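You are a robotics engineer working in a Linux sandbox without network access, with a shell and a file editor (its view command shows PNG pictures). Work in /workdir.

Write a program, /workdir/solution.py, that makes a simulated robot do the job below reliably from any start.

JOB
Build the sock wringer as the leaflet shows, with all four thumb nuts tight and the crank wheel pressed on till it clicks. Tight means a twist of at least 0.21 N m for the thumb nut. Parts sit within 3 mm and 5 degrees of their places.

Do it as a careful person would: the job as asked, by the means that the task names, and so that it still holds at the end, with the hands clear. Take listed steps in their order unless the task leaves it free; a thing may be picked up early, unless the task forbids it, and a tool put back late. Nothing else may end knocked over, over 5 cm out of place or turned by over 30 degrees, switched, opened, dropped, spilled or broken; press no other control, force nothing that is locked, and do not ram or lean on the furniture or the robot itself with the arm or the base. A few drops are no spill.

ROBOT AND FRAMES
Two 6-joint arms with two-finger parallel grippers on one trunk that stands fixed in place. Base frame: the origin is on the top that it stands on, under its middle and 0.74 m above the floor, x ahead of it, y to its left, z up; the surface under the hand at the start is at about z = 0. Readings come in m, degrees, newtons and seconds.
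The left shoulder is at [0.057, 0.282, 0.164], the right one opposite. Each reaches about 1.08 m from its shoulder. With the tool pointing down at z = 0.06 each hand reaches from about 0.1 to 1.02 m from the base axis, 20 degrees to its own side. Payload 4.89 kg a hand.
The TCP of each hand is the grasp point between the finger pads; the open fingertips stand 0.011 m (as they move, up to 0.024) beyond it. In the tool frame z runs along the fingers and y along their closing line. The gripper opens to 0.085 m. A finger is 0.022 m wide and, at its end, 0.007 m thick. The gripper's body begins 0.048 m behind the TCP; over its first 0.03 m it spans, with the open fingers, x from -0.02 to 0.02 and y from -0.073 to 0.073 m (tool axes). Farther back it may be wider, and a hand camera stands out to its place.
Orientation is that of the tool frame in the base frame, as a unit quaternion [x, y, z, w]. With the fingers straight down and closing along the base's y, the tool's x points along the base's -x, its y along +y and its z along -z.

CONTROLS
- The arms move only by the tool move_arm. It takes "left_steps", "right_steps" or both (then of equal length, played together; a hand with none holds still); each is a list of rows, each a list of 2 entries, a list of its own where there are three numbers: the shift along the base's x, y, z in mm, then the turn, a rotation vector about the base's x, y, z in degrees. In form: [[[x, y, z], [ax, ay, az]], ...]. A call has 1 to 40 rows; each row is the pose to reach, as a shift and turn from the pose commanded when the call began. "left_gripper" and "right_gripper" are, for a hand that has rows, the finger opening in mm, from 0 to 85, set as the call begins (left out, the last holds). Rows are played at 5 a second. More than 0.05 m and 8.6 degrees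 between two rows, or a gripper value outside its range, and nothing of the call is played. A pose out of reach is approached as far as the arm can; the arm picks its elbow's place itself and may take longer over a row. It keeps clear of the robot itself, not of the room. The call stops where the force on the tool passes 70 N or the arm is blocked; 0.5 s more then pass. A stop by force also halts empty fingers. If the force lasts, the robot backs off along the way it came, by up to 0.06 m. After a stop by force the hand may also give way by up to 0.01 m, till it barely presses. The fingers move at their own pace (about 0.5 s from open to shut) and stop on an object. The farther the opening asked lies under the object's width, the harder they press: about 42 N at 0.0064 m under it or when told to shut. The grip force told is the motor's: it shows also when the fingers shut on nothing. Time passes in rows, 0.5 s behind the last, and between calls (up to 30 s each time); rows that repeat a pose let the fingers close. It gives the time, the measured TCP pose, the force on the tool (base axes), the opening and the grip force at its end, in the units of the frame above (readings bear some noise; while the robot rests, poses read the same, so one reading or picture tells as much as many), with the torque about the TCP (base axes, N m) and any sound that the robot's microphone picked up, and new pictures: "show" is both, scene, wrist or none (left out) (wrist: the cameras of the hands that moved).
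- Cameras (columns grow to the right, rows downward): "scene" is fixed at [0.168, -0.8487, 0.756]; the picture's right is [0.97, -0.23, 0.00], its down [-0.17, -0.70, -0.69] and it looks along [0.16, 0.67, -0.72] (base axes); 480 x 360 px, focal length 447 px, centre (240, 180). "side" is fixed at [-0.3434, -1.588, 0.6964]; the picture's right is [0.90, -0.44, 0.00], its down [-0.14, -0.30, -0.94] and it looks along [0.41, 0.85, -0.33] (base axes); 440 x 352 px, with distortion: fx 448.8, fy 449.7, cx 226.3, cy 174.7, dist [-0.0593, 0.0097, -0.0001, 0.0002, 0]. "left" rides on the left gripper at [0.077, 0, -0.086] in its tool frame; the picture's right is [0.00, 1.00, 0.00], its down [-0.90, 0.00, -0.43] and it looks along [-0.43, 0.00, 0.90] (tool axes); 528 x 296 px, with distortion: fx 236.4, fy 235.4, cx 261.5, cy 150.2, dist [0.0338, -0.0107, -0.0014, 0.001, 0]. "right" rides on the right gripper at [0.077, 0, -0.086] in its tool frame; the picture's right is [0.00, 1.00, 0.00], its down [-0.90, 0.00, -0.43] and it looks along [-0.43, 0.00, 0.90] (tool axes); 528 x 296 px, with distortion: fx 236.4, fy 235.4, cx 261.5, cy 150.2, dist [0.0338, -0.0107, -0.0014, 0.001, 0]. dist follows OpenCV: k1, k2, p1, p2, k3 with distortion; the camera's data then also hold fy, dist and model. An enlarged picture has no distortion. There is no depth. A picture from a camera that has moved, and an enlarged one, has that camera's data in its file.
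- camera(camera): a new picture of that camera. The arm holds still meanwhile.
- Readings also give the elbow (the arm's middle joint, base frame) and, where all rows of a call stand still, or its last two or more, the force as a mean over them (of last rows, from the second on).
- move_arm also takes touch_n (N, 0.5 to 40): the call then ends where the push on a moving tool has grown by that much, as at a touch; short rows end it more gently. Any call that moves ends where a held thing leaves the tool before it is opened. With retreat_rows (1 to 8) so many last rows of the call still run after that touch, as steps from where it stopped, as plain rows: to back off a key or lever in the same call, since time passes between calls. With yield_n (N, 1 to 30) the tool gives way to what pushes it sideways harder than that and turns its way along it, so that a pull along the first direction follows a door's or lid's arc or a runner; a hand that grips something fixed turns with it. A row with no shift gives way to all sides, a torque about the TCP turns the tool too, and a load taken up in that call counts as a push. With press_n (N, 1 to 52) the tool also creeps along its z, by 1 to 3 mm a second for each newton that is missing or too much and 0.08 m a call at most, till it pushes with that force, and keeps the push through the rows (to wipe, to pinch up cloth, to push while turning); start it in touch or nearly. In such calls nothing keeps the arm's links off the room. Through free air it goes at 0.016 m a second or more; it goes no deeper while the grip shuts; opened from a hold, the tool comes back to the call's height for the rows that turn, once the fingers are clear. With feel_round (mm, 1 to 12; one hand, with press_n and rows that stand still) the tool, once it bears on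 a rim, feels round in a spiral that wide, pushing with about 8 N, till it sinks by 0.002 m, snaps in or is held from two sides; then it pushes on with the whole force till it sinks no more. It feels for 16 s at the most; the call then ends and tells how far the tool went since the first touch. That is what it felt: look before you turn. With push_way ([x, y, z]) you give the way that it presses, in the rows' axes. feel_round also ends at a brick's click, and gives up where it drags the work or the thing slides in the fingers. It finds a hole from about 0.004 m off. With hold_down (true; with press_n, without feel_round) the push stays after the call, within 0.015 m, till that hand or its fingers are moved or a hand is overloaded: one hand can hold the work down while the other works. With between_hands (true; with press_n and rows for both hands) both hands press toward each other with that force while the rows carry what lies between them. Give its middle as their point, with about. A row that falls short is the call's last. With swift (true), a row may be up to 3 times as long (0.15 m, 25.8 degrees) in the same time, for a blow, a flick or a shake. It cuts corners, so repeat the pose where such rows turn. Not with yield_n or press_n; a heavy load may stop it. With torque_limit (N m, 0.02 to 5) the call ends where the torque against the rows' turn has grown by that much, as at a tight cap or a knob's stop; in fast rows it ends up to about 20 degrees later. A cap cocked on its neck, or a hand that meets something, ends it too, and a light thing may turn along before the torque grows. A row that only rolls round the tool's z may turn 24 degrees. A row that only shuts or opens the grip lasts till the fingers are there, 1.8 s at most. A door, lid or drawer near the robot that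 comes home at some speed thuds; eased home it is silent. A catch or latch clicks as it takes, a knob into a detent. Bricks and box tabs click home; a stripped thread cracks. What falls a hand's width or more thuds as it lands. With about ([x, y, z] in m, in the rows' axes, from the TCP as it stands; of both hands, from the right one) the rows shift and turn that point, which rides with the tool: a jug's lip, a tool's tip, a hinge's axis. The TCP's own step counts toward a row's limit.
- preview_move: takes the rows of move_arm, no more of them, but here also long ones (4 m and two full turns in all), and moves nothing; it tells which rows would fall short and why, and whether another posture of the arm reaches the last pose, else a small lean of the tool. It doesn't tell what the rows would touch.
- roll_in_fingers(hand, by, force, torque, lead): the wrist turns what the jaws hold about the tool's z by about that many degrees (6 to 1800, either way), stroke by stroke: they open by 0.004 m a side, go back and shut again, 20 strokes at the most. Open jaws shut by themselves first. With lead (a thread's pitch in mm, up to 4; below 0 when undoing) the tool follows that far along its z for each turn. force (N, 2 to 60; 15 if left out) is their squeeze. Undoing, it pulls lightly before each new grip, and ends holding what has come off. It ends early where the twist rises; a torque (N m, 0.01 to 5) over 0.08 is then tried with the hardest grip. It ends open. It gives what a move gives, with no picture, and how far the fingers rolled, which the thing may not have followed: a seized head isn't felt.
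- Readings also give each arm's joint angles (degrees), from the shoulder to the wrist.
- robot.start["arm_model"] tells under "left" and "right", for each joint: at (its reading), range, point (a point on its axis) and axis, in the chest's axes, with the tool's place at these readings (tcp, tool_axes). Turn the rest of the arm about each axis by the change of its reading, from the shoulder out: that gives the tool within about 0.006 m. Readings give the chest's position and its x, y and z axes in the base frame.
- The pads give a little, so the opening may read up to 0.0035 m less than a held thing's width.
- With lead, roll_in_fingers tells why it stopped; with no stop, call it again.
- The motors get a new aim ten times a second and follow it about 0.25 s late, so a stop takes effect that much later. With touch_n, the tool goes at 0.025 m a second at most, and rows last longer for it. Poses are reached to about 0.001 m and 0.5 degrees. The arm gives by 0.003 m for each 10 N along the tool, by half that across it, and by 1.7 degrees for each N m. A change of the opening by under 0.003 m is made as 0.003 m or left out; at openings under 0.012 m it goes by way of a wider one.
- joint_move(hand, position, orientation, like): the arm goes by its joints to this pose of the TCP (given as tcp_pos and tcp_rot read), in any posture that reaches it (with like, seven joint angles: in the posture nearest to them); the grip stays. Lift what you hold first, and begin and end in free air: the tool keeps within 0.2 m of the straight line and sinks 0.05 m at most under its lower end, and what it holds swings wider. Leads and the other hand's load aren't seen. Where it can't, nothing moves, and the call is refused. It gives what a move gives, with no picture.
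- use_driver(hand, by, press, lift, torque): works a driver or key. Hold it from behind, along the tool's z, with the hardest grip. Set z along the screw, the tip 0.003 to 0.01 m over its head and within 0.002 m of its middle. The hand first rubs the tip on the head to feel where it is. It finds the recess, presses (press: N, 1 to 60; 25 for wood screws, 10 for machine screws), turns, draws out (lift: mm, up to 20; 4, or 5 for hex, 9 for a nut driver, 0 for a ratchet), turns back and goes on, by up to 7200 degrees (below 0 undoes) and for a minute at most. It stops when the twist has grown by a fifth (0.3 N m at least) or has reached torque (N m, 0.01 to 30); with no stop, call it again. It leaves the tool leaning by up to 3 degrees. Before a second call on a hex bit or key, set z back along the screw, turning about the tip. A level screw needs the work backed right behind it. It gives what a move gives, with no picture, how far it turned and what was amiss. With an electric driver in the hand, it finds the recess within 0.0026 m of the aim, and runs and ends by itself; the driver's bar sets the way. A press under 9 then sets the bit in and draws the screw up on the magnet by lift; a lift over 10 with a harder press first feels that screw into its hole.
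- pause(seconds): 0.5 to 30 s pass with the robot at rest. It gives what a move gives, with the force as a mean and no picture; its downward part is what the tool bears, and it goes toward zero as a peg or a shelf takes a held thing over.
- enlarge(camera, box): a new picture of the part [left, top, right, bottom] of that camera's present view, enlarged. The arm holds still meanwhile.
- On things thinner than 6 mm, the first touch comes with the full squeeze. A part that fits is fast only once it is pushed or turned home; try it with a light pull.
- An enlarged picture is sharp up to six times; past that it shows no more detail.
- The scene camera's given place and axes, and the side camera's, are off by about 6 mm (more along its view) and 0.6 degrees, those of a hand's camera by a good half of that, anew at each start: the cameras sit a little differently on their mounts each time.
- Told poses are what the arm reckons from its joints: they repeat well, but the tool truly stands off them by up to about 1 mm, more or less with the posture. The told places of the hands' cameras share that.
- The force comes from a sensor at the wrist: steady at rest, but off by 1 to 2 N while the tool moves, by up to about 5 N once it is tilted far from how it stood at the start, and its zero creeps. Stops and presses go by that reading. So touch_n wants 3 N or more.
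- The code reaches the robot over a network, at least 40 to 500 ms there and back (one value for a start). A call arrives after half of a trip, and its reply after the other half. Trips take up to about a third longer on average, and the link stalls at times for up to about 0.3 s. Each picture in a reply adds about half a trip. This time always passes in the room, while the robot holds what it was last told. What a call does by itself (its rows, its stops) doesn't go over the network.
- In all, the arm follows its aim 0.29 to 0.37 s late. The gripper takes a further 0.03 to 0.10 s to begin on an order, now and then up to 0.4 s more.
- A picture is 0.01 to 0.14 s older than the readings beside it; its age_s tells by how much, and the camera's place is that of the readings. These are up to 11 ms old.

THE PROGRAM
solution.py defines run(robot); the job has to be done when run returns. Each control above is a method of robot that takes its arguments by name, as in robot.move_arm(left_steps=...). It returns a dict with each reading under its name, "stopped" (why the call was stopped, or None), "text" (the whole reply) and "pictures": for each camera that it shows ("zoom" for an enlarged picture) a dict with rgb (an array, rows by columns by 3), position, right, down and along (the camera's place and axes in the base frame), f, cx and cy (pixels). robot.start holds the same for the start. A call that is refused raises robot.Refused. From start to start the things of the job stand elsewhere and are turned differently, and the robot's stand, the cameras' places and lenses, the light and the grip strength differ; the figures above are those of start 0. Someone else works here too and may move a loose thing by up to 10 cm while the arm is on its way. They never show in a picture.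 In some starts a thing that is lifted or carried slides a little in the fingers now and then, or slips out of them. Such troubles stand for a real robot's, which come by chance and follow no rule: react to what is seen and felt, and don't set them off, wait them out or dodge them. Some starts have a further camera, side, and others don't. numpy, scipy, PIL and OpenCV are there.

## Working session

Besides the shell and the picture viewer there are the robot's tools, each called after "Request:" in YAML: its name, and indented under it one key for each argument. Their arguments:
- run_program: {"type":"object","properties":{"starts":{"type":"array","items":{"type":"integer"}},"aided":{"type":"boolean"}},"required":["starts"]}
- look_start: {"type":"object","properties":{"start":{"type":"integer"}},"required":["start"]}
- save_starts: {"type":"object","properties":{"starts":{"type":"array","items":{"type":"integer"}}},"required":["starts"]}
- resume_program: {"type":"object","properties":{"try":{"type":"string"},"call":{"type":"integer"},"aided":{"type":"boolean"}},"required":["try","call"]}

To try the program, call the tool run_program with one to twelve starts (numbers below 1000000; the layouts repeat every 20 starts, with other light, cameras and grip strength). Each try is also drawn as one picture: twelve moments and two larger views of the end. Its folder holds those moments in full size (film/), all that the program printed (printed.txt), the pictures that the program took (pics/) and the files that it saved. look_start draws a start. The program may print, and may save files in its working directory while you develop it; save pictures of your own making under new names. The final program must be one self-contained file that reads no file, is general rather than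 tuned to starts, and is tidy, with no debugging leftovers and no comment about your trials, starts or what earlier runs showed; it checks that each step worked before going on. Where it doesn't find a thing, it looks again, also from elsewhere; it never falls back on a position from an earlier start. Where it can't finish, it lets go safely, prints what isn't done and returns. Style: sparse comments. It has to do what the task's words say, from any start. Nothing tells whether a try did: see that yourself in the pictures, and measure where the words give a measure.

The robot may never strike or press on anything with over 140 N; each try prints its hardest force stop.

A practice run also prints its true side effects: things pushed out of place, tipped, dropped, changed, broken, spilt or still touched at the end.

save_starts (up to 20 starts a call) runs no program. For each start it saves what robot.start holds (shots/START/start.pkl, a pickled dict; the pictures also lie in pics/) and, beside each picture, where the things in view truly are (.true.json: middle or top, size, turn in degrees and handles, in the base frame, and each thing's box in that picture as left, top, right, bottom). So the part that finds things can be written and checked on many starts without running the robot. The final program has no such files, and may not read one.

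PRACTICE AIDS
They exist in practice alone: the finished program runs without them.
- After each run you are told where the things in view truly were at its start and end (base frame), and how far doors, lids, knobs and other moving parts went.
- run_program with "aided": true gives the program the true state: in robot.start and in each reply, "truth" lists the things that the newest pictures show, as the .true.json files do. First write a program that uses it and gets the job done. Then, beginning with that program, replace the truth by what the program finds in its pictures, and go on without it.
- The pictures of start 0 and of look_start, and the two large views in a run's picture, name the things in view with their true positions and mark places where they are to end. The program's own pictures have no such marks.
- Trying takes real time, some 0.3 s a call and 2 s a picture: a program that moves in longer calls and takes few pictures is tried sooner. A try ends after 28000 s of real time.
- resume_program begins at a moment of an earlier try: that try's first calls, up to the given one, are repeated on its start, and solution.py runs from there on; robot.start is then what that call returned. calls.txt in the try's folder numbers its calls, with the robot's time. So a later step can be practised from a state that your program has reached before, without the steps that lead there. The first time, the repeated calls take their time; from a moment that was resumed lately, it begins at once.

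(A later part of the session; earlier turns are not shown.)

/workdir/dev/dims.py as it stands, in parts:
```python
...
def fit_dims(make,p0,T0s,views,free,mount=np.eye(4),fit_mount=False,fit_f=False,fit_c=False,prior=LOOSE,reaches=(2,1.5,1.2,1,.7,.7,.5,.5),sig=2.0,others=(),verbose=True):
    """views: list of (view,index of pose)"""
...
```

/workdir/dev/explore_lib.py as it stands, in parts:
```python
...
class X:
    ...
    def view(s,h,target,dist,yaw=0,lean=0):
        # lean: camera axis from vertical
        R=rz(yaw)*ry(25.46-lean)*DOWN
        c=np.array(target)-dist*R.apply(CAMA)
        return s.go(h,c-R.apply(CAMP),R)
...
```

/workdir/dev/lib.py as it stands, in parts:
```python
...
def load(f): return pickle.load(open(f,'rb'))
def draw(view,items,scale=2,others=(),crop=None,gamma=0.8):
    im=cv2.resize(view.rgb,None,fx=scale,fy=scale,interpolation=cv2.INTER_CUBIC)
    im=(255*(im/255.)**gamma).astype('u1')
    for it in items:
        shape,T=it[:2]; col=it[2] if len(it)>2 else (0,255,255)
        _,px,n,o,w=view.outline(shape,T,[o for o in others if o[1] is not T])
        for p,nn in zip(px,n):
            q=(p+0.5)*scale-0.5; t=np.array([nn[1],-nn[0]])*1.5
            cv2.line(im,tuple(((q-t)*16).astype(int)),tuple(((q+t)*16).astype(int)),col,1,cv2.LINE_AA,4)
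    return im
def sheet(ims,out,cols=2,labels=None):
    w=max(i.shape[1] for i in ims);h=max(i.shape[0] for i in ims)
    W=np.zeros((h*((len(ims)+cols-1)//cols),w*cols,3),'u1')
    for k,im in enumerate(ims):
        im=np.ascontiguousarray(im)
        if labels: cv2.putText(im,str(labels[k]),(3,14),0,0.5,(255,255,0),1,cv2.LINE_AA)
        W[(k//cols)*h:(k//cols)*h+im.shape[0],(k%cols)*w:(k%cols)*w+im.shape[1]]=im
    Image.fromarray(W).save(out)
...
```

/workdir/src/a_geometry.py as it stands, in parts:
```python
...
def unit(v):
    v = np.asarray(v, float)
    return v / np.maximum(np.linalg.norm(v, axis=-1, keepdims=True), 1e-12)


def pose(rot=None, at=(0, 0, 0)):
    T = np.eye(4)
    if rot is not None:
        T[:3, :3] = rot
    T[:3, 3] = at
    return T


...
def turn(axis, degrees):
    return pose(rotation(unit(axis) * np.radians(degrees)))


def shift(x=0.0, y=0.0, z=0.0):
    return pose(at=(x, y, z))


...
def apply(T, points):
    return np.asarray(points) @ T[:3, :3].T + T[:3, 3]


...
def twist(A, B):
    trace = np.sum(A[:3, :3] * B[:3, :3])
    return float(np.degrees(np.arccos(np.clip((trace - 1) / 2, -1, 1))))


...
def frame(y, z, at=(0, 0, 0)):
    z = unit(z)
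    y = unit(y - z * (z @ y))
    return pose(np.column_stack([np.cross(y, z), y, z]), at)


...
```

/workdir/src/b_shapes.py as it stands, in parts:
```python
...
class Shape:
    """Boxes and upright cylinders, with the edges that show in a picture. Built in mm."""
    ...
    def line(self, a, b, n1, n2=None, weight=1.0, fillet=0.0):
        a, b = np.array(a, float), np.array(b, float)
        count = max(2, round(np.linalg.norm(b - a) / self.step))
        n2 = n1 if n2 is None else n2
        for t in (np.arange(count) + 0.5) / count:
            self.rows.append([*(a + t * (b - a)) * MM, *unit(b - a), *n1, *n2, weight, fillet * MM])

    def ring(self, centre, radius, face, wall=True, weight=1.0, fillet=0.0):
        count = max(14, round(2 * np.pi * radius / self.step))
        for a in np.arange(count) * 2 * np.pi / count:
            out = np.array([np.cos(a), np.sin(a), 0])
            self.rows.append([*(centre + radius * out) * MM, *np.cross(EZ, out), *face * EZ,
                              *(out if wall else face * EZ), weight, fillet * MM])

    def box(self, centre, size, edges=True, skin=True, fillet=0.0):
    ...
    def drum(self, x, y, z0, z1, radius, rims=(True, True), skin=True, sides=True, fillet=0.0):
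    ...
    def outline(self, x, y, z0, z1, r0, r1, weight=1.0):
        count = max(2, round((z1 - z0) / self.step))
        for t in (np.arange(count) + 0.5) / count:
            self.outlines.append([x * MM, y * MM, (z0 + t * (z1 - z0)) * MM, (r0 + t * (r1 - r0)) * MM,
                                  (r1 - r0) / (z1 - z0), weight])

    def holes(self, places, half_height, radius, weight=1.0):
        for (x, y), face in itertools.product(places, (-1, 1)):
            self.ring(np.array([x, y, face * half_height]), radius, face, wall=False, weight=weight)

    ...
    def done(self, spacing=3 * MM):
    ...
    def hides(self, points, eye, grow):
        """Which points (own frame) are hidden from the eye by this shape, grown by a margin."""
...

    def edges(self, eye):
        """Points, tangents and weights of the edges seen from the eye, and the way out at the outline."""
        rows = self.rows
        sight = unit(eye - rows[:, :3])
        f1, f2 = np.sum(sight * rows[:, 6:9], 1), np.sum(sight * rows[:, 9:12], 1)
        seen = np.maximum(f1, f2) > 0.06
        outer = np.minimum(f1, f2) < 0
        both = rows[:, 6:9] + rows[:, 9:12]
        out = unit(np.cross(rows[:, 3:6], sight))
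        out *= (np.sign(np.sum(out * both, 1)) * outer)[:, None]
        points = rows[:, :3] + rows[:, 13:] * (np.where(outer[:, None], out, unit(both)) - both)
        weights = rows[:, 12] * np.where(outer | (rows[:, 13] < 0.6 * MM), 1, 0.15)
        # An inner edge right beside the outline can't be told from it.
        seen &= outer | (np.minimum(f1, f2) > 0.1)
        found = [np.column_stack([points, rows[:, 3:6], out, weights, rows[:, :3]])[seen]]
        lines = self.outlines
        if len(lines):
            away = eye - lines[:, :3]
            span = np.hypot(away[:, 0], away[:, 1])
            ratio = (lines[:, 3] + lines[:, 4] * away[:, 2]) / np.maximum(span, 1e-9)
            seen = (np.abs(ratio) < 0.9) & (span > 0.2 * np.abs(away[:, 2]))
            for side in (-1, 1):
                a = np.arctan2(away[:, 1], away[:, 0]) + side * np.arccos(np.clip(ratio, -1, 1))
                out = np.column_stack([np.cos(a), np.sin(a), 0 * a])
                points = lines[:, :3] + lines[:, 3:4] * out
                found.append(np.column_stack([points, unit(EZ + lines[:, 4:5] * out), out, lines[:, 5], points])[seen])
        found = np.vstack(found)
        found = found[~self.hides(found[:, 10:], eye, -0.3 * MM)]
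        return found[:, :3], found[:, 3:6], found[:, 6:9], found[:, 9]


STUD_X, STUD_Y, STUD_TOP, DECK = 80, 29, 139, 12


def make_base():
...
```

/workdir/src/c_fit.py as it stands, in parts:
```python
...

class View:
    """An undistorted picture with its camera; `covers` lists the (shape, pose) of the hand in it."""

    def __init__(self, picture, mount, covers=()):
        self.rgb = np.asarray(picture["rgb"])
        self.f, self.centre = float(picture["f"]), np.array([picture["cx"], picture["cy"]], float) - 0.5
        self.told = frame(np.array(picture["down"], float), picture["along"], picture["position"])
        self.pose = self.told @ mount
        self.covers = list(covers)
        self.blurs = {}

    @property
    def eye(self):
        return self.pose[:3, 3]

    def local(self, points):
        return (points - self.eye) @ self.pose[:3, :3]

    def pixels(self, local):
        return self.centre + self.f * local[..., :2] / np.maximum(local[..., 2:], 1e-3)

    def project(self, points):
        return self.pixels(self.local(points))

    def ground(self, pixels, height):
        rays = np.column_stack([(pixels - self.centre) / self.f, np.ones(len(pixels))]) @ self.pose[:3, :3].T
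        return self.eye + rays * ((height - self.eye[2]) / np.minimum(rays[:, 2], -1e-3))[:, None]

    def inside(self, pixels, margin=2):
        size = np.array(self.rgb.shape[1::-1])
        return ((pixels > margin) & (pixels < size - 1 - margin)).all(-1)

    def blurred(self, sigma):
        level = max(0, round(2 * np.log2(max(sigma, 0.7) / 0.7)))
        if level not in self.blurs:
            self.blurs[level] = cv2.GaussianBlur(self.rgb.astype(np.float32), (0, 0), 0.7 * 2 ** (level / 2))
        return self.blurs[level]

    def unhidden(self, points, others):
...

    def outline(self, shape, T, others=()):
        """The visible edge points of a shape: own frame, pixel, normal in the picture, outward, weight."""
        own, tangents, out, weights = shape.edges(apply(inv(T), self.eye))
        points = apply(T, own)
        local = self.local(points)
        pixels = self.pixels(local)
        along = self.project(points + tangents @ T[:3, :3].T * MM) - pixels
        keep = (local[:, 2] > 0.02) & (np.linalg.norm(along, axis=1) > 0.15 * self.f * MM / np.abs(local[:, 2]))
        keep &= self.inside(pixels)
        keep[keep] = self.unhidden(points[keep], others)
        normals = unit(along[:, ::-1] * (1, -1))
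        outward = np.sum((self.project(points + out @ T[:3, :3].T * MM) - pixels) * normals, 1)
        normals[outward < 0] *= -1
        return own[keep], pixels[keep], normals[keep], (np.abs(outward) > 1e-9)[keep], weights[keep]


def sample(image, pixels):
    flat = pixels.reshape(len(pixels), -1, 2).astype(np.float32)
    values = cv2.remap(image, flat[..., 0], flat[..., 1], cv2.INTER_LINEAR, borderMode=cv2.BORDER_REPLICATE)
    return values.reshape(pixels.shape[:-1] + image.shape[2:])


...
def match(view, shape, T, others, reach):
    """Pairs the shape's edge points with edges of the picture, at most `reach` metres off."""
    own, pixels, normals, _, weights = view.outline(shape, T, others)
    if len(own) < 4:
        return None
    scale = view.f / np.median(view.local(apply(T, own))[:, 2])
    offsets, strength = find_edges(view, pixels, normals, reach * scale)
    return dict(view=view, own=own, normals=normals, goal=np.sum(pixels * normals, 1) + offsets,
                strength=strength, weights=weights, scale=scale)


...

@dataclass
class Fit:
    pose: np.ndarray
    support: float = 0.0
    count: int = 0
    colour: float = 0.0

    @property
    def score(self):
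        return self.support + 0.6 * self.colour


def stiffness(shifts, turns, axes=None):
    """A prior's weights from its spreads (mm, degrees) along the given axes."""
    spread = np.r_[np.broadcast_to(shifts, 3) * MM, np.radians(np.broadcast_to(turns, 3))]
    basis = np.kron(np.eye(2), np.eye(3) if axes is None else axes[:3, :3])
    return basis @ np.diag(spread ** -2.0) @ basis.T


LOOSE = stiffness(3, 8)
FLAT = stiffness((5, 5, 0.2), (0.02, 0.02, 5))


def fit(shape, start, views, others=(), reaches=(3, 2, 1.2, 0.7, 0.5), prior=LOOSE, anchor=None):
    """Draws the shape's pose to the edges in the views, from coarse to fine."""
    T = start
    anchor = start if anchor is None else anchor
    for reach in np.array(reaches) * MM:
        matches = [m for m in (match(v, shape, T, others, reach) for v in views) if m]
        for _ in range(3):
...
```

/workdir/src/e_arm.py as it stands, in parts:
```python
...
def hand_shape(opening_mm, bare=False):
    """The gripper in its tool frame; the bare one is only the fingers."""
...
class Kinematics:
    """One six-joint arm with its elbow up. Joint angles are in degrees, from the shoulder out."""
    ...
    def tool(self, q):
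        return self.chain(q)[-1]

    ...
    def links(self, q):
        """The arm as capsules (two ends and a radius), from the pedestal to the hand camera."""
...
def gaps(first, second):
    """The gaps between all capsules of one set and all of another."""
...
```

```bash
cd /workdir; cat > dev/t8.py <<'E'
exec(open('/workdir/dev/lib.py').read())
import re,collections
C=collections.Counter(); D=[]
for s in (0,1):
    out,st=load(f'runs/011_start{s}/prev.pkl'); K={n:Kinematics(st,n) for n in ('left','right')}
    for n,qs,Q,r in out:
        m=re.search(r"row (\d+): ([^;]*);",r['text'])
        C[m.group(2) if m else 'ok']+=1
        D.append((n,qs,Q,int(m.group(1)) if m else None,m.group(2) if m else 'ok',K))
print(C)
print([r['text'] for n,qs,Q,r in out if 'short' in r['text']][:2])
pickle.dump([d[:5] for d in D],open('data/prev.pkl','wb'))
pole=np.array([[0,0,0,0,0,.8,0]])
rows=[]
for n,qs,Q,k,why,K in D:
    if k is None or 'body' not in why: continue
    q=qs[k-1]; L=K[n].links(q); g=gaps(L,pole)[:,0]; o='right' if n=='left' else 'left'
    s=gaps(L[:4],L[5:]); 
    print(n[0],k,np.round(q),'pole %d %.0f'%(g.argmin(),g.min()*1000),'other %.0f'%(gaps(L,K[o].links(Q[o])).min()*1000),'self',np.unravel_index(s.argmin(),s.shape)[0].item(),np.unravel_index(s.argmin(),s.shape)[1].item()+5,'%.0f'%(s.min()*1000),np.round(L[2,3:6],2),np.round(K[n].tool(q)[:3,3],2))
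E
python dev/t8.py | cut -c1-900 | head -60
```

```text
Counter({'ok': 270, 'the arm would meet the other arm': 73, "the arm would meet the robot's body": 52, 'joint 6 at its end (1 is at the shoulder)': 45})
['left hand would fall short: row 37, 38, 39 (row 37: joint 6 at its end (1 is at the shoulder); short by 0.002 m and 56.0 degrees; another posture of the arm reaches the last pose)', 'right hand would fall short: row 27, 28, 29, 30, 31, 32, 33, 34, 35, 36, 37, 38, 39 (row 27: joint 6 at its end (1 is at the shoulder); short by 0.004 m and 88.0 degrees; no clear posture reaches the last pose from here; it does with the tool turned by [9.0, 10.0, -7.0] degrees about the base axes)']
r 30 [ 83.   7. 106. 124. 126.  57.] pole 5 -41 other 33 self 2 5 282 [-0.07 -0.35  0.59] [0.13 0.12 0.25]
l 39 [ 81.   8. 114. 141. 103. 146.] pole 6 -31 other 14 self 2 5 263 [-0.07  0.34  0.58] [ 0.07 -0.15  0.19]
r 31 [ 71. -14. 117.  98.  84.  99.] pole 10 -24 other 178 self 1 8 250 [-0.11 -0.47  0.58] [ 0.03 -0.03  0.24]
r 35 [ 73.  10. 127. 108. 108. 134.] pole 6 4 other 140 self 0 9 217 [-0.05 -0.31  0.58] [ 0.1  -0.1   0.05]
r 37 [ -8. -30. 138.  74. 120. -56.] pole 3 212 other 401 self 0 9 18 [-0.13 -0.25  0.53] [ 0.19 -0.43  0.18]
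l 33 [-30. -56. 143. 123.  85. 154.] pole 2 144 other 338 self 2 5 143 [-0.18  0.12  0.4 ] [0.36 0.42 0.29]
r 35 [ 63.   8. 144. 178.  80.  74.] pole 10 -9 other 109 self 2 5 136 [-0.04 -0.31  0.59] [0.1  0.05 0.07]
l 38 [ 74.  -4. 121. 112. 105.  80.] pole 10 -25 other 141 self 2 5 241 [-0.08  0.41  0.59] [0.1  0.02 0.17]
l 29 [ 84.  -4. 138. 169. 111. -63.] pole 7 -22 other 126 self 2 5 167 [-0.08  0.44  0.59] [ 0.06 -0.05  0.19]
r 19 [ -1. -43. 130.  55.  96.  17.] pole 1 207 other 399 self 1 9 -6 [-0.23 -0.28  0.47] [ 0.12 -0.31  0.24]
r 34 [-110.  -45.  142.   86.   84.  -83.] pole 3 156 other 316 self 1 8 29 [ 0.29 -0.19  0.47] [ 0.16 -0.6   0.16]
l 32 [-84. -45. 133.  61. 109.  26.] pole 3 69 other 292 self 1 9 1 [0.17 0.11 0.47] [0.12 0.49 0.23]
r 26 [-129.  -57.  142.   77.   86.   10.] pole 3 263 other 366 self 1 9 5 [ 0.39 -0.23  0.39] [ 0.11 -0.59  0.18]
r 38 [-53. -13. 141. 100.  99. 131.] pole 3 222 other 404 self 1 8 88 [ 0.11 -0.26  0.58] [ 0.25 -0.51  0.08]
r 29 [ 74. -51. 129.  51.  99.  28.] pole 7 194 other 425 self 1 9 -0 [-0.16 -0.7   0.43] [-0.02 -0.36  0.25]
r 37 [ 83.   3. 114. 125.  88. 135.] pole 6 -19 other 78 self 2 5 264 [-0.07 -0.38  0.59] [-0.02  0.1   0.19]
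r 16 [ 80.  -4. 125. 101. 115.  80.] pole 7 -38 other 185 self 0 8 203 [-0.08 -0.42  0.59] [ 0.08 -0.09  0.15]
l 28 [-48. -53. 134. 108. 101. -81.] pole 3 26 other 252 self 1 8 152 [-0.06  0.08  0.42] [0.29 0.54 0.31]
r 39 [ -28.  -41.  143.   87.   89. -110.] pole 3 136 other 364 self 1 8 25 [-0.12 -0.17  0.48] [ 0.25 -0.36  0.14]
l 36 [ 73.   5. 106.  86.  90.  -4.] pole 8 -2 other 92 self 2 10 263 [-0.06  0.34  0.59] [0.04 0.01 0.18]
l 24 [-20. -49. 136.  67.  89.  17.] pole 2 184 other 395 self 1 9 -5 [-0.19  0.18  0.44] [0.19 0.32 0.2 ]
l 37 [ 40. -30. 154. 108.  95.  21.] pole 8 163 other 352 self 1 10 2 [-0.19  0.45  0.53] [0.09 0.24 0.05]
r 38 [-60. -51. 157.  80.  47.  85.] pole 3 6 other 233 self 1 8 -1 [ 0.02 -0.06  0.43] [ 0.35 -0.32  0.12]
r 36 [ 82. -11. 118.  71. 121. 145.] pole 7 -9 other 222 self 0 9 153 [-0.09 -0.48  0.58] [ 0.09 -0.17  0.24]
l 36 [ -10.  -42.  129.   52.   88. -136.] pole 2 214 other 407 self 1 9 -3 [-0.2   0.24  0.48] [0.13 0.29 0.24]
l 37 [ 33. -36. 139.  74.  70.  45.] pole 8 122 other 307 self 1 9 26 [-0.22  0.44  0.51] [0.03 0.18 0.17]
r 31 [  24.  -34.  143.   79.  118. -128.] pole 1 213 other 389 self 0 9 2 [-0.22 -0.39  0.51] [ 0.15 -0.36  0.15]
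r 33 [  67.  -14.  131.  123.   87. -112.] pole 10 17 other 155 self 2 5 204 [-0.11 -0.46  0.58] [ 0.07 -0.02  0.17]
l 33 [ 76.   0. 124. 116. 113.  98.] pole 6 -15 other 137 self 2 5 230 [-0.07  0.38  0.59] [0.12 0.03 0.13]
r 34 [ 73.  11. 121. 122.  97. 129.] pole 6 1 other 61 self 2 5 244 [-0.05 -0.3   0.58] [0.08 0.03 0.07]
r 29 [ 82.  11. 114. 119. 119.  45.] pole 5 -38 other 56 self 2 6 265 [-0.07 -0.32  0.58] [0.11 0.06 0.14]
l 21 [ 81.   2. 121. 115. 123.  65.] pole 6 -30 other 121 self 2 5 241 [-0.07  0.39  0.59] [0.12 0.01 0.16]
l 35 [-73. -56. 126.  71.  86. -72.] pole 3 8 other 217 self 1 9 81 [0.09 0.04 0.4 ] [0.24 0.49 0.3 ]
l 25 [-41. -45. 141.  73.  75. -76.] pole 3 70 other 336 self 1 9 4 [-0.08  0.12  0.46] [0.26 0.33 0.17]
r 35 [ 79.  -4. 129. 116. 132. 136.] pole 7 -32 other 158 self 2 5 212 [-0.08 -0.43  0.59] [ 0.16 -0.07  0.17]
l 30 [ 86. -16. 111.  76. 111. -50.] pole 7 19 other 266 self 0 9 215 [-0.09  0.52  0.57] [0.03 0.12 0.29]
r 22 [-37. -45. 134.  67.  81.  69.] pole 3 89 other 349 self 1 9 12 [-0.1  -0.13  0.46] [ 0.24 -0.34  0.21]
r 28 [-83. -30. 142.  82. 116. 105.] pole 3 151 other 333 self 0 9 22 [ 0.17 -0.19  0.53] [ 0.1  -0.54  0.15]
l 37 [-151.  -49.  154.  108.   90.   17.] pole 0 349 other 473 self 1 10 3 [0.41 0.38 0.44] [-0.03  0.62  0.11]
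r 37 [ 82.   9. 115. 133.  91. -80.] pole 5 -27 other 24 self 2 5 262 [-0.07 -0.33  0.58] [0.   0.12 0.14]
r 22 [ 80.   9. 128. 148. 122.   3.] pole 6 -42 other 113 self 2 5 213 [-0.06 -0.33  0.58] [0.14 0.04 0.11]
l 33 [106. -54. 131.  52. 115. -26.] pole 8 302 other 527 self 0 9 -2 [0.02 0.79 0.41] [0.02 0.39 0.26]
l 37 [-73. -44. 127.  43. 101. -33.] pole 3 66 other 275 self 1 9 12 [0.1  0.1  0.47] [0.15 0.41 0.27]
l 39 [-155.  -19.  141.   84.   98.  -68.] pole 3 348 other 527 self 1 8 31 [0.24 0.49 0.57] [-0.01  0.56  0.11]
l 28 [-111.  -54.  143.   83.  102.  -91.] pole 3 147 other 282 self 1 8 20 [0.31 0.15 0.41] [0.1  0.57 0.18]
r 38 [-101.  -46.  129.   44.   67.   24.] pole 3 110 other 287 self 1 9 31 [ 0.25 -0.15  0.46] [ 0.28 -0.48  0.27]
r 39 [  3.  -8. 160. 159.  50.  62.] pole 1 205 other 343 self 0 5 28 [-0.01 -0.29  0.58] [ 0.29 -0.12  0.07]
l 37 [-20. -46. 139.  84. 131. 165.] pole 2 185 other 410 self 0 9 67 [-0.18  0.19  0.46] [0.2  0.49 0.24]
r 32 [ 77.   5. 142. 180. 102. -98.] pole 10 -11 other 105 self 2 5 149 [-0.07 -0.36  0.59] [0.08 0.05 0.12]
r 34 [ 70. -13. 147. 164.  86. -58.] pole 10 1 other 161 self 0 5 119 [-0.1  -0.46  0.58] [0.05 0.   0.15]
l 29 [ 76. -15. 129. 122. 100.  15.] pole 8 -24 other 196 self 2 5 210 [-0.1   0.49  0.58] [0.06 0.03 0.19]
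r 37 [  24.   -4.  144.  114.  132. -148.] pole 1 213 other 382 self 0 9 122 [-0.02 -0.3   0.59] [ 0.28 -0.35  0.08]
```

```bash
cd /workdir; cat > dev/t8.py <<'E'
exec(open('/workdir/dev/lib.py').read())
def ray(s,pxs):
    p=load(f'shots/{s}/start.pkl')['pictures']['side']; v=View(p,np.eye(4))
    for px in pxs:
        r=v.pose[:3,:3]@np.r_[(np.array(px)-v.centre)/v.f,1]; print(s,px,v.eye+r*(-v.eye[1]/r[1]))
ray(0,[(123,172),(62,2),(125,205),(100,190),(140,183)]); ray(3,[(118,537-352),(42,2)])
p=load('shots/2/start.pkl')['pictures']['side']; v=View(p,np.eye(4)); print(v.ground(np.array([[210.,305],[236,305],[222,345]]),0.09))
st=load('shots/0/start.pkl'); K={n:Kinematics(st,n) for n in ('left','right')}
post=np.array([[-.03,0,0.05,0.0,0,0.05,.055],[-0.01,0,0.1,-.29,0,.8,0.02]])
ok=[];bad=[]
for n,qs,Q,k,why in load('data/prev.pkl'):
    o='right' if n=='left' else 'left'; T0=K[n].tool(Q[n]); LO=K[o].links(Q[o])
    for i,q in enumerate(qs):
        if twist(K[n].tool(q),T0)>165: break
        L=K[n].links(q); g=np.array([gaps(L[2:],post).min(),gaps(L[2:],LO).min(),gaps(L[:3],L[5:]).min(),gaps(L[4:5],L[8:]).min()])*1000
        if k==i+1: bad.append((why,np.round(g),np.round(q),np.round(K[n].tool(q)[:3,3],2))); break
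        ok.append(g)
ok=np.array(ok); print(np.percentile(ok,[0,.1,.5,2],axis=0))
for b in bad:
    if b[1].min()>15: print(*b)
print(len(bad))
E
python dev/t8.py | cut -c1-300 | head -60
```

```text
0 (123, 172) [0.0016 0.     0.1489]
0 (62, 2) [-0.1467 -0.      0.7384]
0 (125, 205) [-0.0009  0.      0.0158]
0 (100, 190) [-0.0879  0.      0.0922]
0 (140, 183) [0.0629 0.     0.0951]
3 (118, 185) [-0.0107  0.      0.1209]
3 (42, 2) [-0.1748  0.      0.7585]
[[ 0.077   0.0332  0.09  ]
 [ 0.0805 -0.0282  0.09  ]
 [-0.0086 -0.0005  0.09  ]]
[[-19.1228 -39.5082  -5.044   25.2127]
 [ 13.8735 -22.2429   7.9799  35.5054]
 [ 39.0075  -5.1245  29.4235  44.8503]
 [ 72.4457  26.8961  61.125   56.5717]]
the arm would meet the robot's body [ 47.  33. 282.  58.] [ 83.   7. 106. 124. 126.  57.] [0.13 0.12 0.25]
the arm would meet the other arm [170.  24. 298. 111.] [ 67.  28.  63.  94.  98. 131.] [0.24 0.27 0.3 ]
the arm would meet the robot's body [ 24. 178. 250. 138.] [ 71. -14. 117.  98.  84.  99.] [ 0.03 -0.03  0.24]
the arm would meet the other arm [201.  17. 298. 133.] [ 51.  31.  62.  83.  72. -32.] [0.32 0.23 0.26]
the arm would meet the robot's body [167. 429.  18.  32.] [ -8. -30. 138.  74. 120. -56.] [ 0.19 -0.43  0.18]
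the arm would meet the robot's body [250. 316.  29. 116.] [-110.  -45.  142.   86.   84.  -83.] [ 0.16 -0.6   0.16]
the arm would meet the other arm [ 87.  25. 298. 138.] [73. 15. 83. 72. 82.  0.] [ 0.04 -0.09  0.26]
the arm would meet the robot's body [ 23. 185. 203.  91.] [ 80.  -4. 125. 101. 115.  80.] [ 0.08 -0.09  0.15]
the arm would meet the robot's body [ 26. 252. 152.  83.] [-48. -53. 134. 108. 101. -81.] [0.29 0.54 0.31]
the arm would meet the other arm [212.  27. 298.  65.] [ 68.  15.  90. 101. 124. 110.] [0.28 0.11 0.26]
the arm would meet the robot's body [ 83. 364.  25. 132.] [ -28.  -41.  143.   87.   89. -110.] [ 0.25 -0.36  0.14]
the arm would meet the robot's body [ 20.  92. 263. 123.] [ 73.   5. 106.  86.  90.  -4.] [0.04 0.01 0.18]
the arm would meet the other arm [163.  27. 298.  61.] [ 67.  29.  63.  91. 107. -42.] [0.27 0.24 0.29]
the arm would meet the robot's body [ 42. 222. 153.  70.] [ 82. -11. 118.  71. 121. 145.] [ 0.09 -0.17  0.24]
the arm would meet the robot's body [128. 307.  26. 167.] [ 33. -36. 139.  74.  70.  45.] [0.03 0.18 0.17]
the arm would meet the other arm [182.  30. 298. 119.] [ 59.  30.  71. 104.  93. 120.] [0.32 0.25 0.22]
the arm would meet the other arm [150.  16. 276.  93.] [ 62.  41.  49.  51.  85. -40.] [ 0.2  -0.18  0.23]
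the arm would meet the other arm [209.  19. 298. 125.] [ 58.  20.  84. 128.  95.  82.] [0.34 0.25 0.29]
the arm would meet the robot's body [ 37. 217.  81. 107.] [-73. -56. 126.  71.  86. -72.] [0.24 0.49 0.3 ]
the arm would meet the other arm [176.  35. 297. 134.] [63. 18. 80. 69. 89. 16.] [ 0.16 -0.08  0.25]
the arm would meet the robot's body [ 38. 158. 212.  49.] [ 79.  -4. 129. 116. 132. 136.] [ 0.16 -0.07  0.17]
the arm would meet the robot's body [ 59. 266. 215.  50.] [ 86. -16. 111.  76. 111. -50.] [0.04 0.12 0.29]
the arm would meet the other arm [207.  32. 298.  46.] [ 60.  20.  88. 104. 115. -65.] [0.34 0.11 0.21]
the arm would meet the robot's body [ 17.  24. 262. 101.] [ 82.   9. 115. 133.  91. -80.] [0.   0.12 0.14]
the arm would meet the robot's body [ 24. 113. 213.  68.] [ 80.   9. 128. 148. 122.   3.] [0.14 0.04 0.11]
the arm would meet the robot's body [404. 527.  31.  80.] [-155.  -19.  141.   84.   98.  -68.] [-0.01  0.56  0.1 ]
the arm would meet the other arm [200.  32. 298. 138.] [ 60.  22.  87. 126.  86.  30.] [0.28 0.25 0.22]
the arm would meet the robot's body [232. 282.  20.  90.] [-111.  -54.  143.   83.  102.  -91.] [0.1  0.57 0.18]
the arm would meet the other arm [176.  29. 298. 117.] [ 60.  33.  66. 102.  98.  18.] [0.34 0.26 0.23]
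the arm would meet the robot's body [201. 287.  31. 162.] [-101.  -46.  129.   44.   67.   24.] [ 0.28 -0.48  0.27]
the arm would meet the robot's body [202. 343.  28. 196.] [  3.  -8. 160. 159.  50.  62.] [ 0.29 -0.12  0.07]
the arm would meet the robot's body [ 20. 161. 119. 103.] [ 70. -13. 147. 164.  86. -58.] [0.05 0.   0.15]
the arm would meet the other arm [154.  24. 291. 134.] [61. 42. 40. 62. 89. 22.] [ 0.27 -0.24  0.27]
the arm would meet the robot's body [ 17. 196. 210. 114.] [ 76. -15. 129. 122. 100.  15.] [0.06 0.03 0.19]
106
```

```bash
cd /workdir; python - <<'E'
import re
s=open('src/b_shapes.py').read()
head=s[:s.index('STUD_X, STUD_Y')]
tail='''STUD_X, STUD_Y, STUD_TOP, DECK, BOARD = 80, 29, 139, 15, 8


def make_base():
    s = Shape(4)
    s.box((0, 0, 8.7), (221.2, 110.4, 12), fillet=3.2)
    for x, y in itertools.product((-STUD_X, STUD_X), (-STUD_Y, STUD_Y)):
        s.drum(x, y, 0, STUD_TOP, 3, rims=(False, False), skin=False, sides=False)
        s.outline(x, y, DECK + 5, STUD_TOP - 8, 2.8, 2.8, 0.6)
    for x, y in itertools.product((-49, 49), (-31, 31)):
        s.box((x, y, DECK + 2), (20, 3, 4), edges=False, skin=False)
    return s.done()


def make_block():
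    s = Shape(3)
    top, notch, mouth = 18.5, 4.6, 6.5
    s.box((0, 0, -5.5), (80, 18, 26), edges=False)
    for side in (-1, 1):
        s.box((side * 23, 0, 0), (34, 18, 37), edges=False)
        for face in (-1, 1):
            y, out = face * 9, face * EY
            s.line((side * mouth, y, top), (side * 40, y, top), out, EZ)
            s.line((side * 40, y, -top), (side * 40, y, top), out, side * EX)
            s.line((side * 40, -9, face * top), (side * 40, 9, face * top), face * EZ, side * EX)
            s.line((0, y, -top), (side * 40, y, -top), out, -EZ)
            s.line((side * notch, y, top - 6.4), (side * notch, y, top - 2), out)
            for a, b in ((0, 45), (45, 90)):
                s.line(*[(side * notch * np.sin(t), y, top - 6.4 - notch * np.cos(t)) for t in np.radians([a, b])], out)
        s.line((side * mouth, -9, top), (side * mouth, 9, top), EZ, weight=0.5)
    s.holes([(-STUD_Y, 0), (STUD_Y, 0)], (-top, top), 3.5)
    return s.done()


def make_plate():
    s = Shape(3)
    s.box((0, 0, 0), (80, 18, 10))
    s.holes([(-STUD_Y, 0), (STUD_Y, 0)], (-5, 5), 3.5)
    return s.done()


def make_spring():
    s = Shape(2)
    s.drum(0, 0, -8, 8, 9)
    s.holes([(0, 0)], (-8, 8), 3.65)
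    return s.done()


def make_nut():
    s = Shape(2)
    s.drum(0, 0, -2.5, 7.5, 13.6)
    s.drum(0, 0, -7.5, -2.5, 7, rims=(True, False), skin=False)
    s.holes([(0, 0)], (-7.5, 7.5), 3.2)
    return s.done()


def make_roller(driven):
    s = Shape(4)
    end = 107 if driven else 91
    s.drum(0, 0, -68.8, 68.8, 18, fillet=0.5)
    s.drum(0, 0, -91, end, 4, rims=(False, False), skin=False, sides=False)
    s.outline(0, 0, -90, end - 1, 3.6, 3.6, 0.5)
    for z, face in ((-91, -1), (end, 1)):
        s.ring(np.array([0, 0, z]), 3.6, face, weight=0.5, fillet=1)
    if driven:
        s.drum(0, 0, 91.5, 94.5, 7, skin=False)
    return s.done()


def make_bridge():
    s = Shape(4)
    for side in (-1, 1):
        s.box((side * STUD_X, 0, 0), (18, 80, 10))
        for face in (-1, 1):
            s.line((-71, side * 11, face * 5), (71, side * 11, face * 5), side * EY, face * EZ)
    s.box((0, 0, 0), (150, 22, 10), edges=False)
    s.box((0, 0, 9), (100, 16, 16), fillet=2)
    s.holes(list(itertools.product((-STUD_X, STUD_X), (-STUD_Y, STUD_Y))), (-5, 5), 3.6)
    return s.done()


def make_tray():
    s = Shape(4)
    s.box((0, 0, 0), (128, 56, 10), edges=False)
    for side, face in itertools.product((-1, 1), repeat=2):
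        s.line((-57, side * 28, face * 5), (57, side * 28, face * 5), side * EY, face * EZ, fillet=0.8)
        s.line((side * 64, -21, face * 5), (side * 64, 21, face * 5), side * EX, face * EZ, fillet=0.8)
    return s.done()


def make_crank():
    s = Shape(3)
    s.drum(0, 0, -6, 6, 26.9, fillet=1.3)
    s.drum(0, 0, -18, -6, 10, rims=(True, False), skin=False)
    s.drum(18, 0, 6, 28.3, 5.3, rims=(False, False), skin=False, sides=False)
    s.outline(18, 0, 7, 25, 5.2, 6.3, 2)
    s.ring(np.array([18, 0, 28.3]), 6.3, 1, weight=2, fillet=3)
    return s.done()


def make_board(length, width):
    s = Shape(12)
    s.box((0, 0, 0), (length, width, BOARD))
    return s.done(0.05)


def make_leaflet():
    s = Shape(12)
    s.box((0, 0, 160), (2, 420, 320))
    s.box((60, 0, 130), (120, 420, 200), edges=False, skin=False)
    return s.done(0.05)

'''
head=head.replace('''    def holes(self, places, half_height, radius, weight=1.0):
        for (x, y), face in itertools.product(places, (-1, 1)):
            self.ring(np.array([x, y, face * half_height]), radius, face, wall=False, weight=weight)''','''    def holes(self, places, heights, radius):
        for (x, y), (z, face) in itertools.product(places, zip(heights, (-1, 1))):
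            self.ring(np.array([x, y, z]), radius, face, wall=False)''')
open('src/b_shapes.py','w').write(head+tail)
E
cat > dev/t9.py <<'E'
exec(open('/workdir/dev/lib.py').read());exec(open('/workdir/dev/dims.py').read())
mount,_=load('data/mount0b.pkl')
S=load('data/survey0.pkl')['views']
def board(L,W,H):
    s=Shape(5); s.box((0,0,H/2),(L,W,H)); return s.done(0.05)
R=(12,10,8,6,5,4,3,2,2,1.5,1,1)
ims=[]
vs=[View(z,mount) for z in S if z['hand']=='right']
p,Ts,_=fit_dims(board,dict(L=320,W=250,H=8),[shift(.35,-.43,0)],[(v,0) for v in vs],['L','W'],mount,prior=stiffness((20,20,.1),(.1,.1,3)),reaches=R,sig=20)
ims+=[draw(v,[(board(**p),Ts[0])],1) for v in vs[:6]]
vs=[View(z,np.eye(4)) for z in S if z['hand']=='left']
p,Ts,_=fit_dims(board,dict(L=300,W=255,H=8),[shift(.34,.157,0)],[(v,0) for v in vs],['L','W'],prior=stiffness((20,20,.1),(.1,.1,3)),reaches=R,sig=20)
def leaf(W,H):
    s=Shape(5); s.box((0,0,H/2),(2,W,H)); return s.done(0.05)
st=load('shots/0/start.pkl')['pictures']
vs=[View(load(f),mount) for f in ('runs/010_start0/side.pkl','runs/009_start0/leaf0.pkl','runs/009_start0/leaf1.pkl')]+[View(z,mount) for z in S[18:]]
p,Ts,_=fit_dims(leaf,dict(W=420,H=320),[shift(.52,-.12,0.003)@turn(EY,30)],[(v,0) for v in vs],['W','H'],mount,prior=stiffness((20,20,3),(.1,5,3)),reaches=(20,15,15)+R,sig=20)
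ims+=[draw(v,[(leaf(**p),Ts[0])],1) for v in vs[:3]]
sheet(ims,'pics/a.png',3)
E
python dev/t9.py
```

```text
L=317.48(0.15) W=249.36(0.14)
['[ 348.25 -435.31   -0.1 ] ypr[-0.07  0.02  0.02]'] medres 0.357 support [0.72 0.74 0.   0.93 0.4  0.   0.56 0.   0.   0.53 0.   0.  ]
L=299.59(0.17) W=250.37(0.13)
['[339.8  155.12   0.02] ypr[ 0.06 -0.02 -0.04]'] medres 0.281 support [0.53 0.44 0.   0.86 0.71 0.   0.   0.76 0.   0.   0.66 0.  ]
W=420.30(0.39) H=314.89(0.60)
['[ 517.77 -130.31    4.75] ypr[ 0.07 30.3   0.1 ]'] medres 0.407 support [0.58 0.55 0.75 0.   0.   0.   0.52 0.94 0.19]
```

View /workdir/pics/a.png

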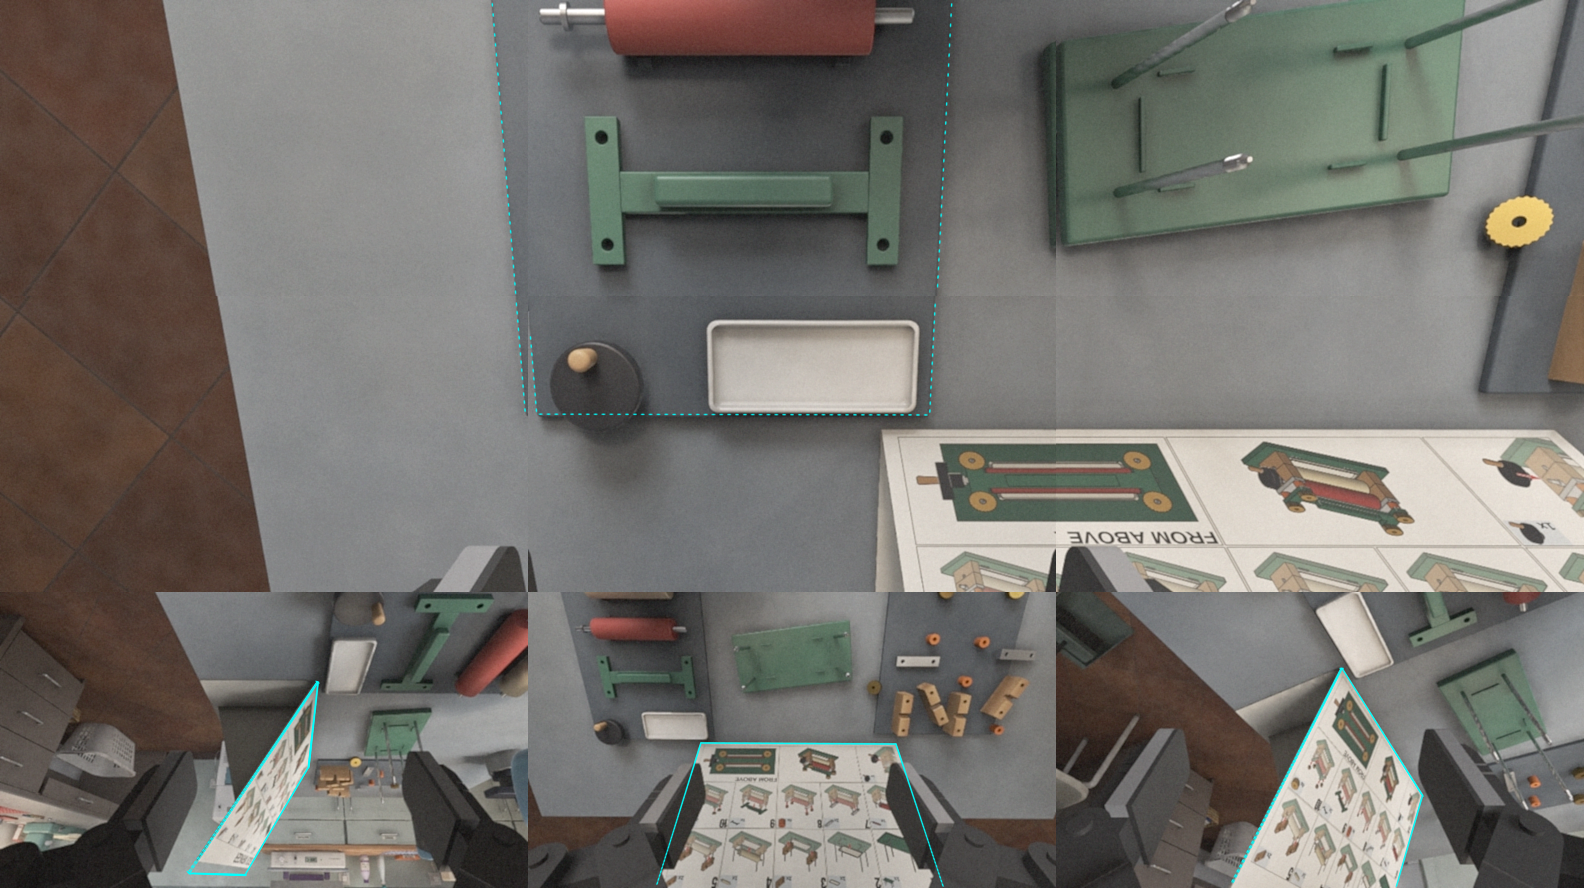

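```bash
cd /workdir; python - <<'E'
s=open('src/b_shapes.py').read()
s=s.replace('''    s.box((0, 0, 160), (2, 420, 320))
    s.box((60, 0, 130), (120, 420, 200), edges=False, skin=False)''','''    s.box((0, 0, 157.5), (2, 420, 315))
    s.box((60, 0, 100), (120, 420, 200), edges=False, skin=False)''')
s+='''
@dataclass
class Kind:
    """A kind of thing: model, number, colour, and the tilts (axis, degrees, span of yaw) it can rest at."""
    shape: Shape
    count: int
    tint: tuple
    rests: list
    round: bool = False


KINDS = {
    "leaflet": Kind(make_leaflet(), 1, (0.1, -0.12, 0.1, 0.12), [(EY, 30, 360)]),
    "base": Kind(make_base(), 1, (-0.35, -0.22, 0.14, 0.12), [(EX, 0, 180)]),
    "roller board": Kind(make_board(320, 250), 1, (-0.05, 0.05, 0.06, 0.06), [(EX, 0, 180)]),
    "parts board": Kind(make_board(300, 250), 1, (-0.05, 0.05, 0.06, 0.06), [(EX, 0, 180)]),
    "drive roller": Kind(make_roller(True), 1, (0.8, 0, 0.25, 0.15), [(EY, 90, 360)], True),
    "lower roller": Kind(make_roller(False), 1, (0.12, -0.25, 0.08, 0.12), [(EY, 90, 180)], True),
    "bridge": Kind(make_bridge(), 1, (-0.35, -0.22, 0.14, 0.12), [(EX, 0, 180)]),
    "tray": Kind(make_tray(), 1, (0.06, -0.06, 0.07, 0.07), [(EX, 0, 180)]),
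    "block": Kind(make_block(), 4, (0.3, -0.35, 0.12, 0.15), [(EX, 0, 180), (EX, 90, 360)]),
    "crank": Kind(make_crank(), 1, (0, 0, 0.07, 0.07), [(EX, 0, 360)]),
    "nut": Kind(make_nut(), 4, (0.2, -0.7, 0.15, 0.25), [(EY, 0, 1), (EY, 40, 360)], True),
    "spring": Kind(make_spring(), 4, (0.6, -0.5, 0.2, 0.2), [(EY, 0, 1), (EY, 30, 360), (EY, 90, 180)], True),
    "plate": Kind(make_plate(), 2, (0, 0, 0.1, 0.1), [(EX, 0, 180)]),
}
SHAPES = {name: kind.shape for name, kind in KINDS.items()}

'''
open('src/b_shapes.py','w').write(s)
s=open('src/c_fit.py').read()
old=s[s.index('class View:'):s.index('    @property\n    def eye')]
new='''def stitch(tiles):
    """One picture, with its focal length and centre, from enlargements taken from the same place."""
    f = min(tile["f"] for tile in tiles)
    maps = [np.array([[1, 0, 0.5 - t["cx"]], [0, 1, 0.5 - t["cy"]]]) * f / t["f"] for t in tiles]
    if len(tiles) == 1:
        return np.asarray(tiles[0]["rgb"]), f, -maps[0][:, 2]
    height, width = tiles[0]["rgb"].shape[:2]
    low = np.ceil(np.min([m[:, 2] for m in maps], 0))
    size = tuple(int(n) for n in np.max([m @ (width, height, 1) for m in maps], 0) - low)
    ramps = [np.minimum(np.arange(n), np.arange(n)[::-1]) + 0.01 for n in (height, width)]
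    feather = np.minimum(np.minimum.outer(*ramps), 30).astype(np.float32)
    total, weight = 0, 0
    for tile, m in zip(tiles, maps):
        m[:, 2] -= low
        share = cv2.warpAffine(feather, m, size)[..., None] + 1e-6
        total = total + share * cv2.warpAffine(tile["rgb"], m, size, borderMode=cv2.BORDER_REPLICATE)
        weight = weight + share
    return np.uint8(total / weight + 0.5), f, -low


def camera_pose(picture):
    return frame(np.array(picture["down"], float), picture["along"], picture["position"])


class View:
    """An undistorted picture with its camera; `covers` lists the (shape, pose) of the hand in it."""

    def __init__(self, tiles, mount, covers=()):
        self.rgb, self.f, self.centre = stitch(tiles)
        self.told = camera_pose(tiles[0])
        self.pose = self.told @ mount
        self.covers = list(covers)
        self.blurs = {}

    @functools.cached_property
    def tints(self):
        """Log red/green, log blue/green and log brightness, all against the picture's grey."""
        logs = np.log(self.blurred(1) + 6)
        tints = np.dstack([logs[..., 0] - logs[..., 1], logs[..., 2] - logs[..., 1], logs[..., 1]])
        some = tints[::5, ::5].reshape(-1, 3)
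        grey = some[(np.abs(some[:, :2]) < 0.2).all(1)]
        return tints - np.median(grey if len(grey) > 50 else some, axis=0)

'''
s=s.replace(old,new)
old=s[s.index('    def outline(self, shape, T, others=()):'):s.index('def sample(')]
new='''    def edges(self, shape, T):
        """The edge points of a shape that face the camera: own frame, pixel, normal in the picture, weight."""
        own, tangents, weights = shape.edges(apply(inv(T), self.eye))
        points = apply(T, own)
        local = self.local(points)
        pixels = self.pixels(local)
        along = self.project(points + tangents @ T[:3, :3].T * MM) - pixels
        keep = (local[:, 2] > 0.02) & (np.linalg.norm(along, axis=1) > 0.15 * self.f * MM / np.abs(local[:, 2]))
        return own[keep], pixels[keep], unit(along[keep, ::-1] * (1, -1)), weights[keep]

    def outline(self, shape, T, others=()):
        """Those edge points that lie in the picture and behind nothing."""
        found = self.edges(shape, T)
        keep = self.inside(found[1])
        keep[keep] = self.unhidden(apply(T, found[0][keep]), others)
        return [part[keep] for part in found]

    def faces(self, shape, T):
        """Points on the faces of a shape that look towards the camera."""
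        sight = unit(apply(inv(T), self.eye) - shape.skin)
        return apply(T, shape.skin[np.sum(sight * shape.skin_normals, 1) > 0.35])


'''
s=s.replace(old,new).replace("own, pixels, normals, _, weights = view.outline","own, pixels, normals, weights = view.outline")
open('src/c_fit.py','w').write(s)
s=open('src/b_shapes.py').read()
old=s[s.index('    def edges(self, eye):'):s.index('STUD_X, STUD_Y')]
new='''    def edges(self, eye):
        """Points, tangents and weights of the edges seen from the eye."""
        rows = self.rows
        sight = unit(eye - rows[:, :3])
        f1, f2 = np.sum(sight * rows[:, 6:9], 1), np.sum(sight * rows[:, 9:12], 1)
        outer = np.minimum(f1, f2) < 0.03
        # An inner edge right beside the outline can't be told from it.
        seen = (np.maximum(f1, f2) > 0.06) & (outer | (np.minimum(f1, f2) > 0.1))
        points, weights = rows[:, :3], rows[:, 12]
        if rows[:, 13].any():
            both = rows[:, 6:9] + rows[:, 9:12]
            out = unit(np.cross(rows[:, 3:6], sight))
            out *= np.sign(np.sum(out * both, 1))[:, None]
            points = points + rows[:, 13:] * (np.where(outer[:, None], out, unit(both)) - both)
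            weights = weights * np.where(outer | (rows[:, 13] < 0.6 * MM), 1, 0.15)
        found = [np.column_stack([points, rows[:, 3:6], weights, rows[:, :3]])[seen]]
        lines = self.outlines
        if len(lines):
            away = eye - lines[:, :3]
            span = np.hypot(away[:, 0], away[:, 1])
            ratio = (lines[:, 3] + lines[:, 4] * away[:, 2]) / np.maximum(span, 1e-9)
            seen = (np.abs(ratio) < 0.9) & (span > 0.2 * np.abs(away[:, 2]))
            for side in (-1, 1):
                a = np.arctan2(away[:, 1], away[:, 0]) + side * np.arccos(np.clip(ratio, -1, 1))
                out = np.column_stack([np.cos(a), np.sin(a), 0 * a])
                points = lines[:, :3] + lines[:, 3:4] * out
                found.append(np.column_stack([points, unit(EZ + lines[:, 4:5] * out), lines[:, 5], points])[seen])
        found = np.vstack(found)
        if len(self.boxes) + len(self.drums) > 1:
            found = found[~self.hides(found[:, 7:], eye, -0.3 * MM)]
        return found[:, :3], found[:, 3:6], found[:, 6]


'''
s=s.replace(old,new); open('src/b_shapes.py','w').write(s)
s=open('dev/lib.py').read().replace("_,px,n,o,w=view.outline","_,px,n,w=view.outline")
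s+='''
def survey_views(s):
    S=load(f'/workdir/data/survey{s}.pkl')['views']; out=[]
    for i in range(0,24,6):
        r=S[i]['reading']; h=S[i]['hand']; T=pose(Rotation.from_quat(r[h+'_tcp_rot']).as_matrix(),r[h+'_tcp_pos'])
        out.append(View(S[i:i+6],np.eye(4),[(hand_shape(85),T)]))
    return out,S[0]['truth']
NAMES={'wringer base':'base','bearing block':'block','rubber spring':'spring','keeper plate':'plate','lower roller':'lower roller','drive roller':'drive roller','top bridge':'bridge','drip tray':'tray','thumb nut':'nut','crank wheel':'crank','roller board':'roller board'}
'''
open('dev/lib.py','w').write(s)
E
cat > dev/t10.py <<'E'
exec(open('/workdir/dev/lib.py').read())
import matplotlib
E
python -c "import matplotlib" ; cat > dev/t10.py <<'E'
exec(open('/workdir/dev/lib.py').read())
D={}
for s in range(20):
    vs,truth=survey_views(s)
    P=[]
    for t in truth:
        k=NAMES[t['name']]; c=np.array(t['centre']); R=turn(EZ,t['yaw'])
        if 'roller' in k: P.append((k,[c+(0,y,0.017) for y in (-.04,0,.04)]+[c+(x,0,.014) for x in (-.009,.009)]))
        elif k=='base': P.append((k,[c*(1,1,0)+apply(R,(x,y,.015)) for x in (-.03,.03) for y in (-.02,.02)]))
        elif k in('bridge','tray'): P.append((k,[c+apply(R,(x,0,.005)) for x in (-.03,0,.03)]))
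        elif k in('block','plate') and t['tilt']<5: P.append((k,[c+apply(R,(0,y,t['size'][2]/2)) for y in (-.018,.018)]))
        elif k=='nut' and t['tilt']<5: P.append((k,[c+(x,y,.0075) for x,y in((.008,0),(-.008,0),(0,.008),(0,-.008))]))
        elif k=='spring' and t['tilt']<5: P.append((k,[c+(x,y,.008) for x,y in((.006,0),(-.006,0),(0,.006),(0,-.006))]))
        if k=='lower roller':
            dy=c[1]+.425; P.append(('board',[(.255,-.33+dy,.008),(.33,-.54+dy,.008),(.43,-.47+dy,.008)])); P.append(('table',[(.25,-.62+dy,0),(.16,-.25+dy,0),(.15,dy,0)]))
    for k,pts in P:
        for v in vs:
            px=v.project(np.array(pts)); ok=v.inside(px)&v.unhidden(np.array(pts),[])
            if ok.all():
                x=sample(v.tints,px[None])[0]; 
                D.setdefault(k,[]).append(x[np.argmax(np.hypot(x[:,0],x[:,1]))] if k in('nut','spring') else np.median(x,0))
for k,v in D.items():
    v=np.array(v); print('%-13s'%k,len(v),*[np.round(np.percentile(v[:,i],[2,10,50,90,98]),2) for i in range(3)])
sheet([vs[0].rgb,vs[3].rgb],'pics/a.png',1)
E
python dev/t10.py
```

```text
Traceback (most recent call last):
  File "<string>", line 1, in <module>
    import matplotlib
ModuleNotFoundError: No module named 'matplotlib'
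```

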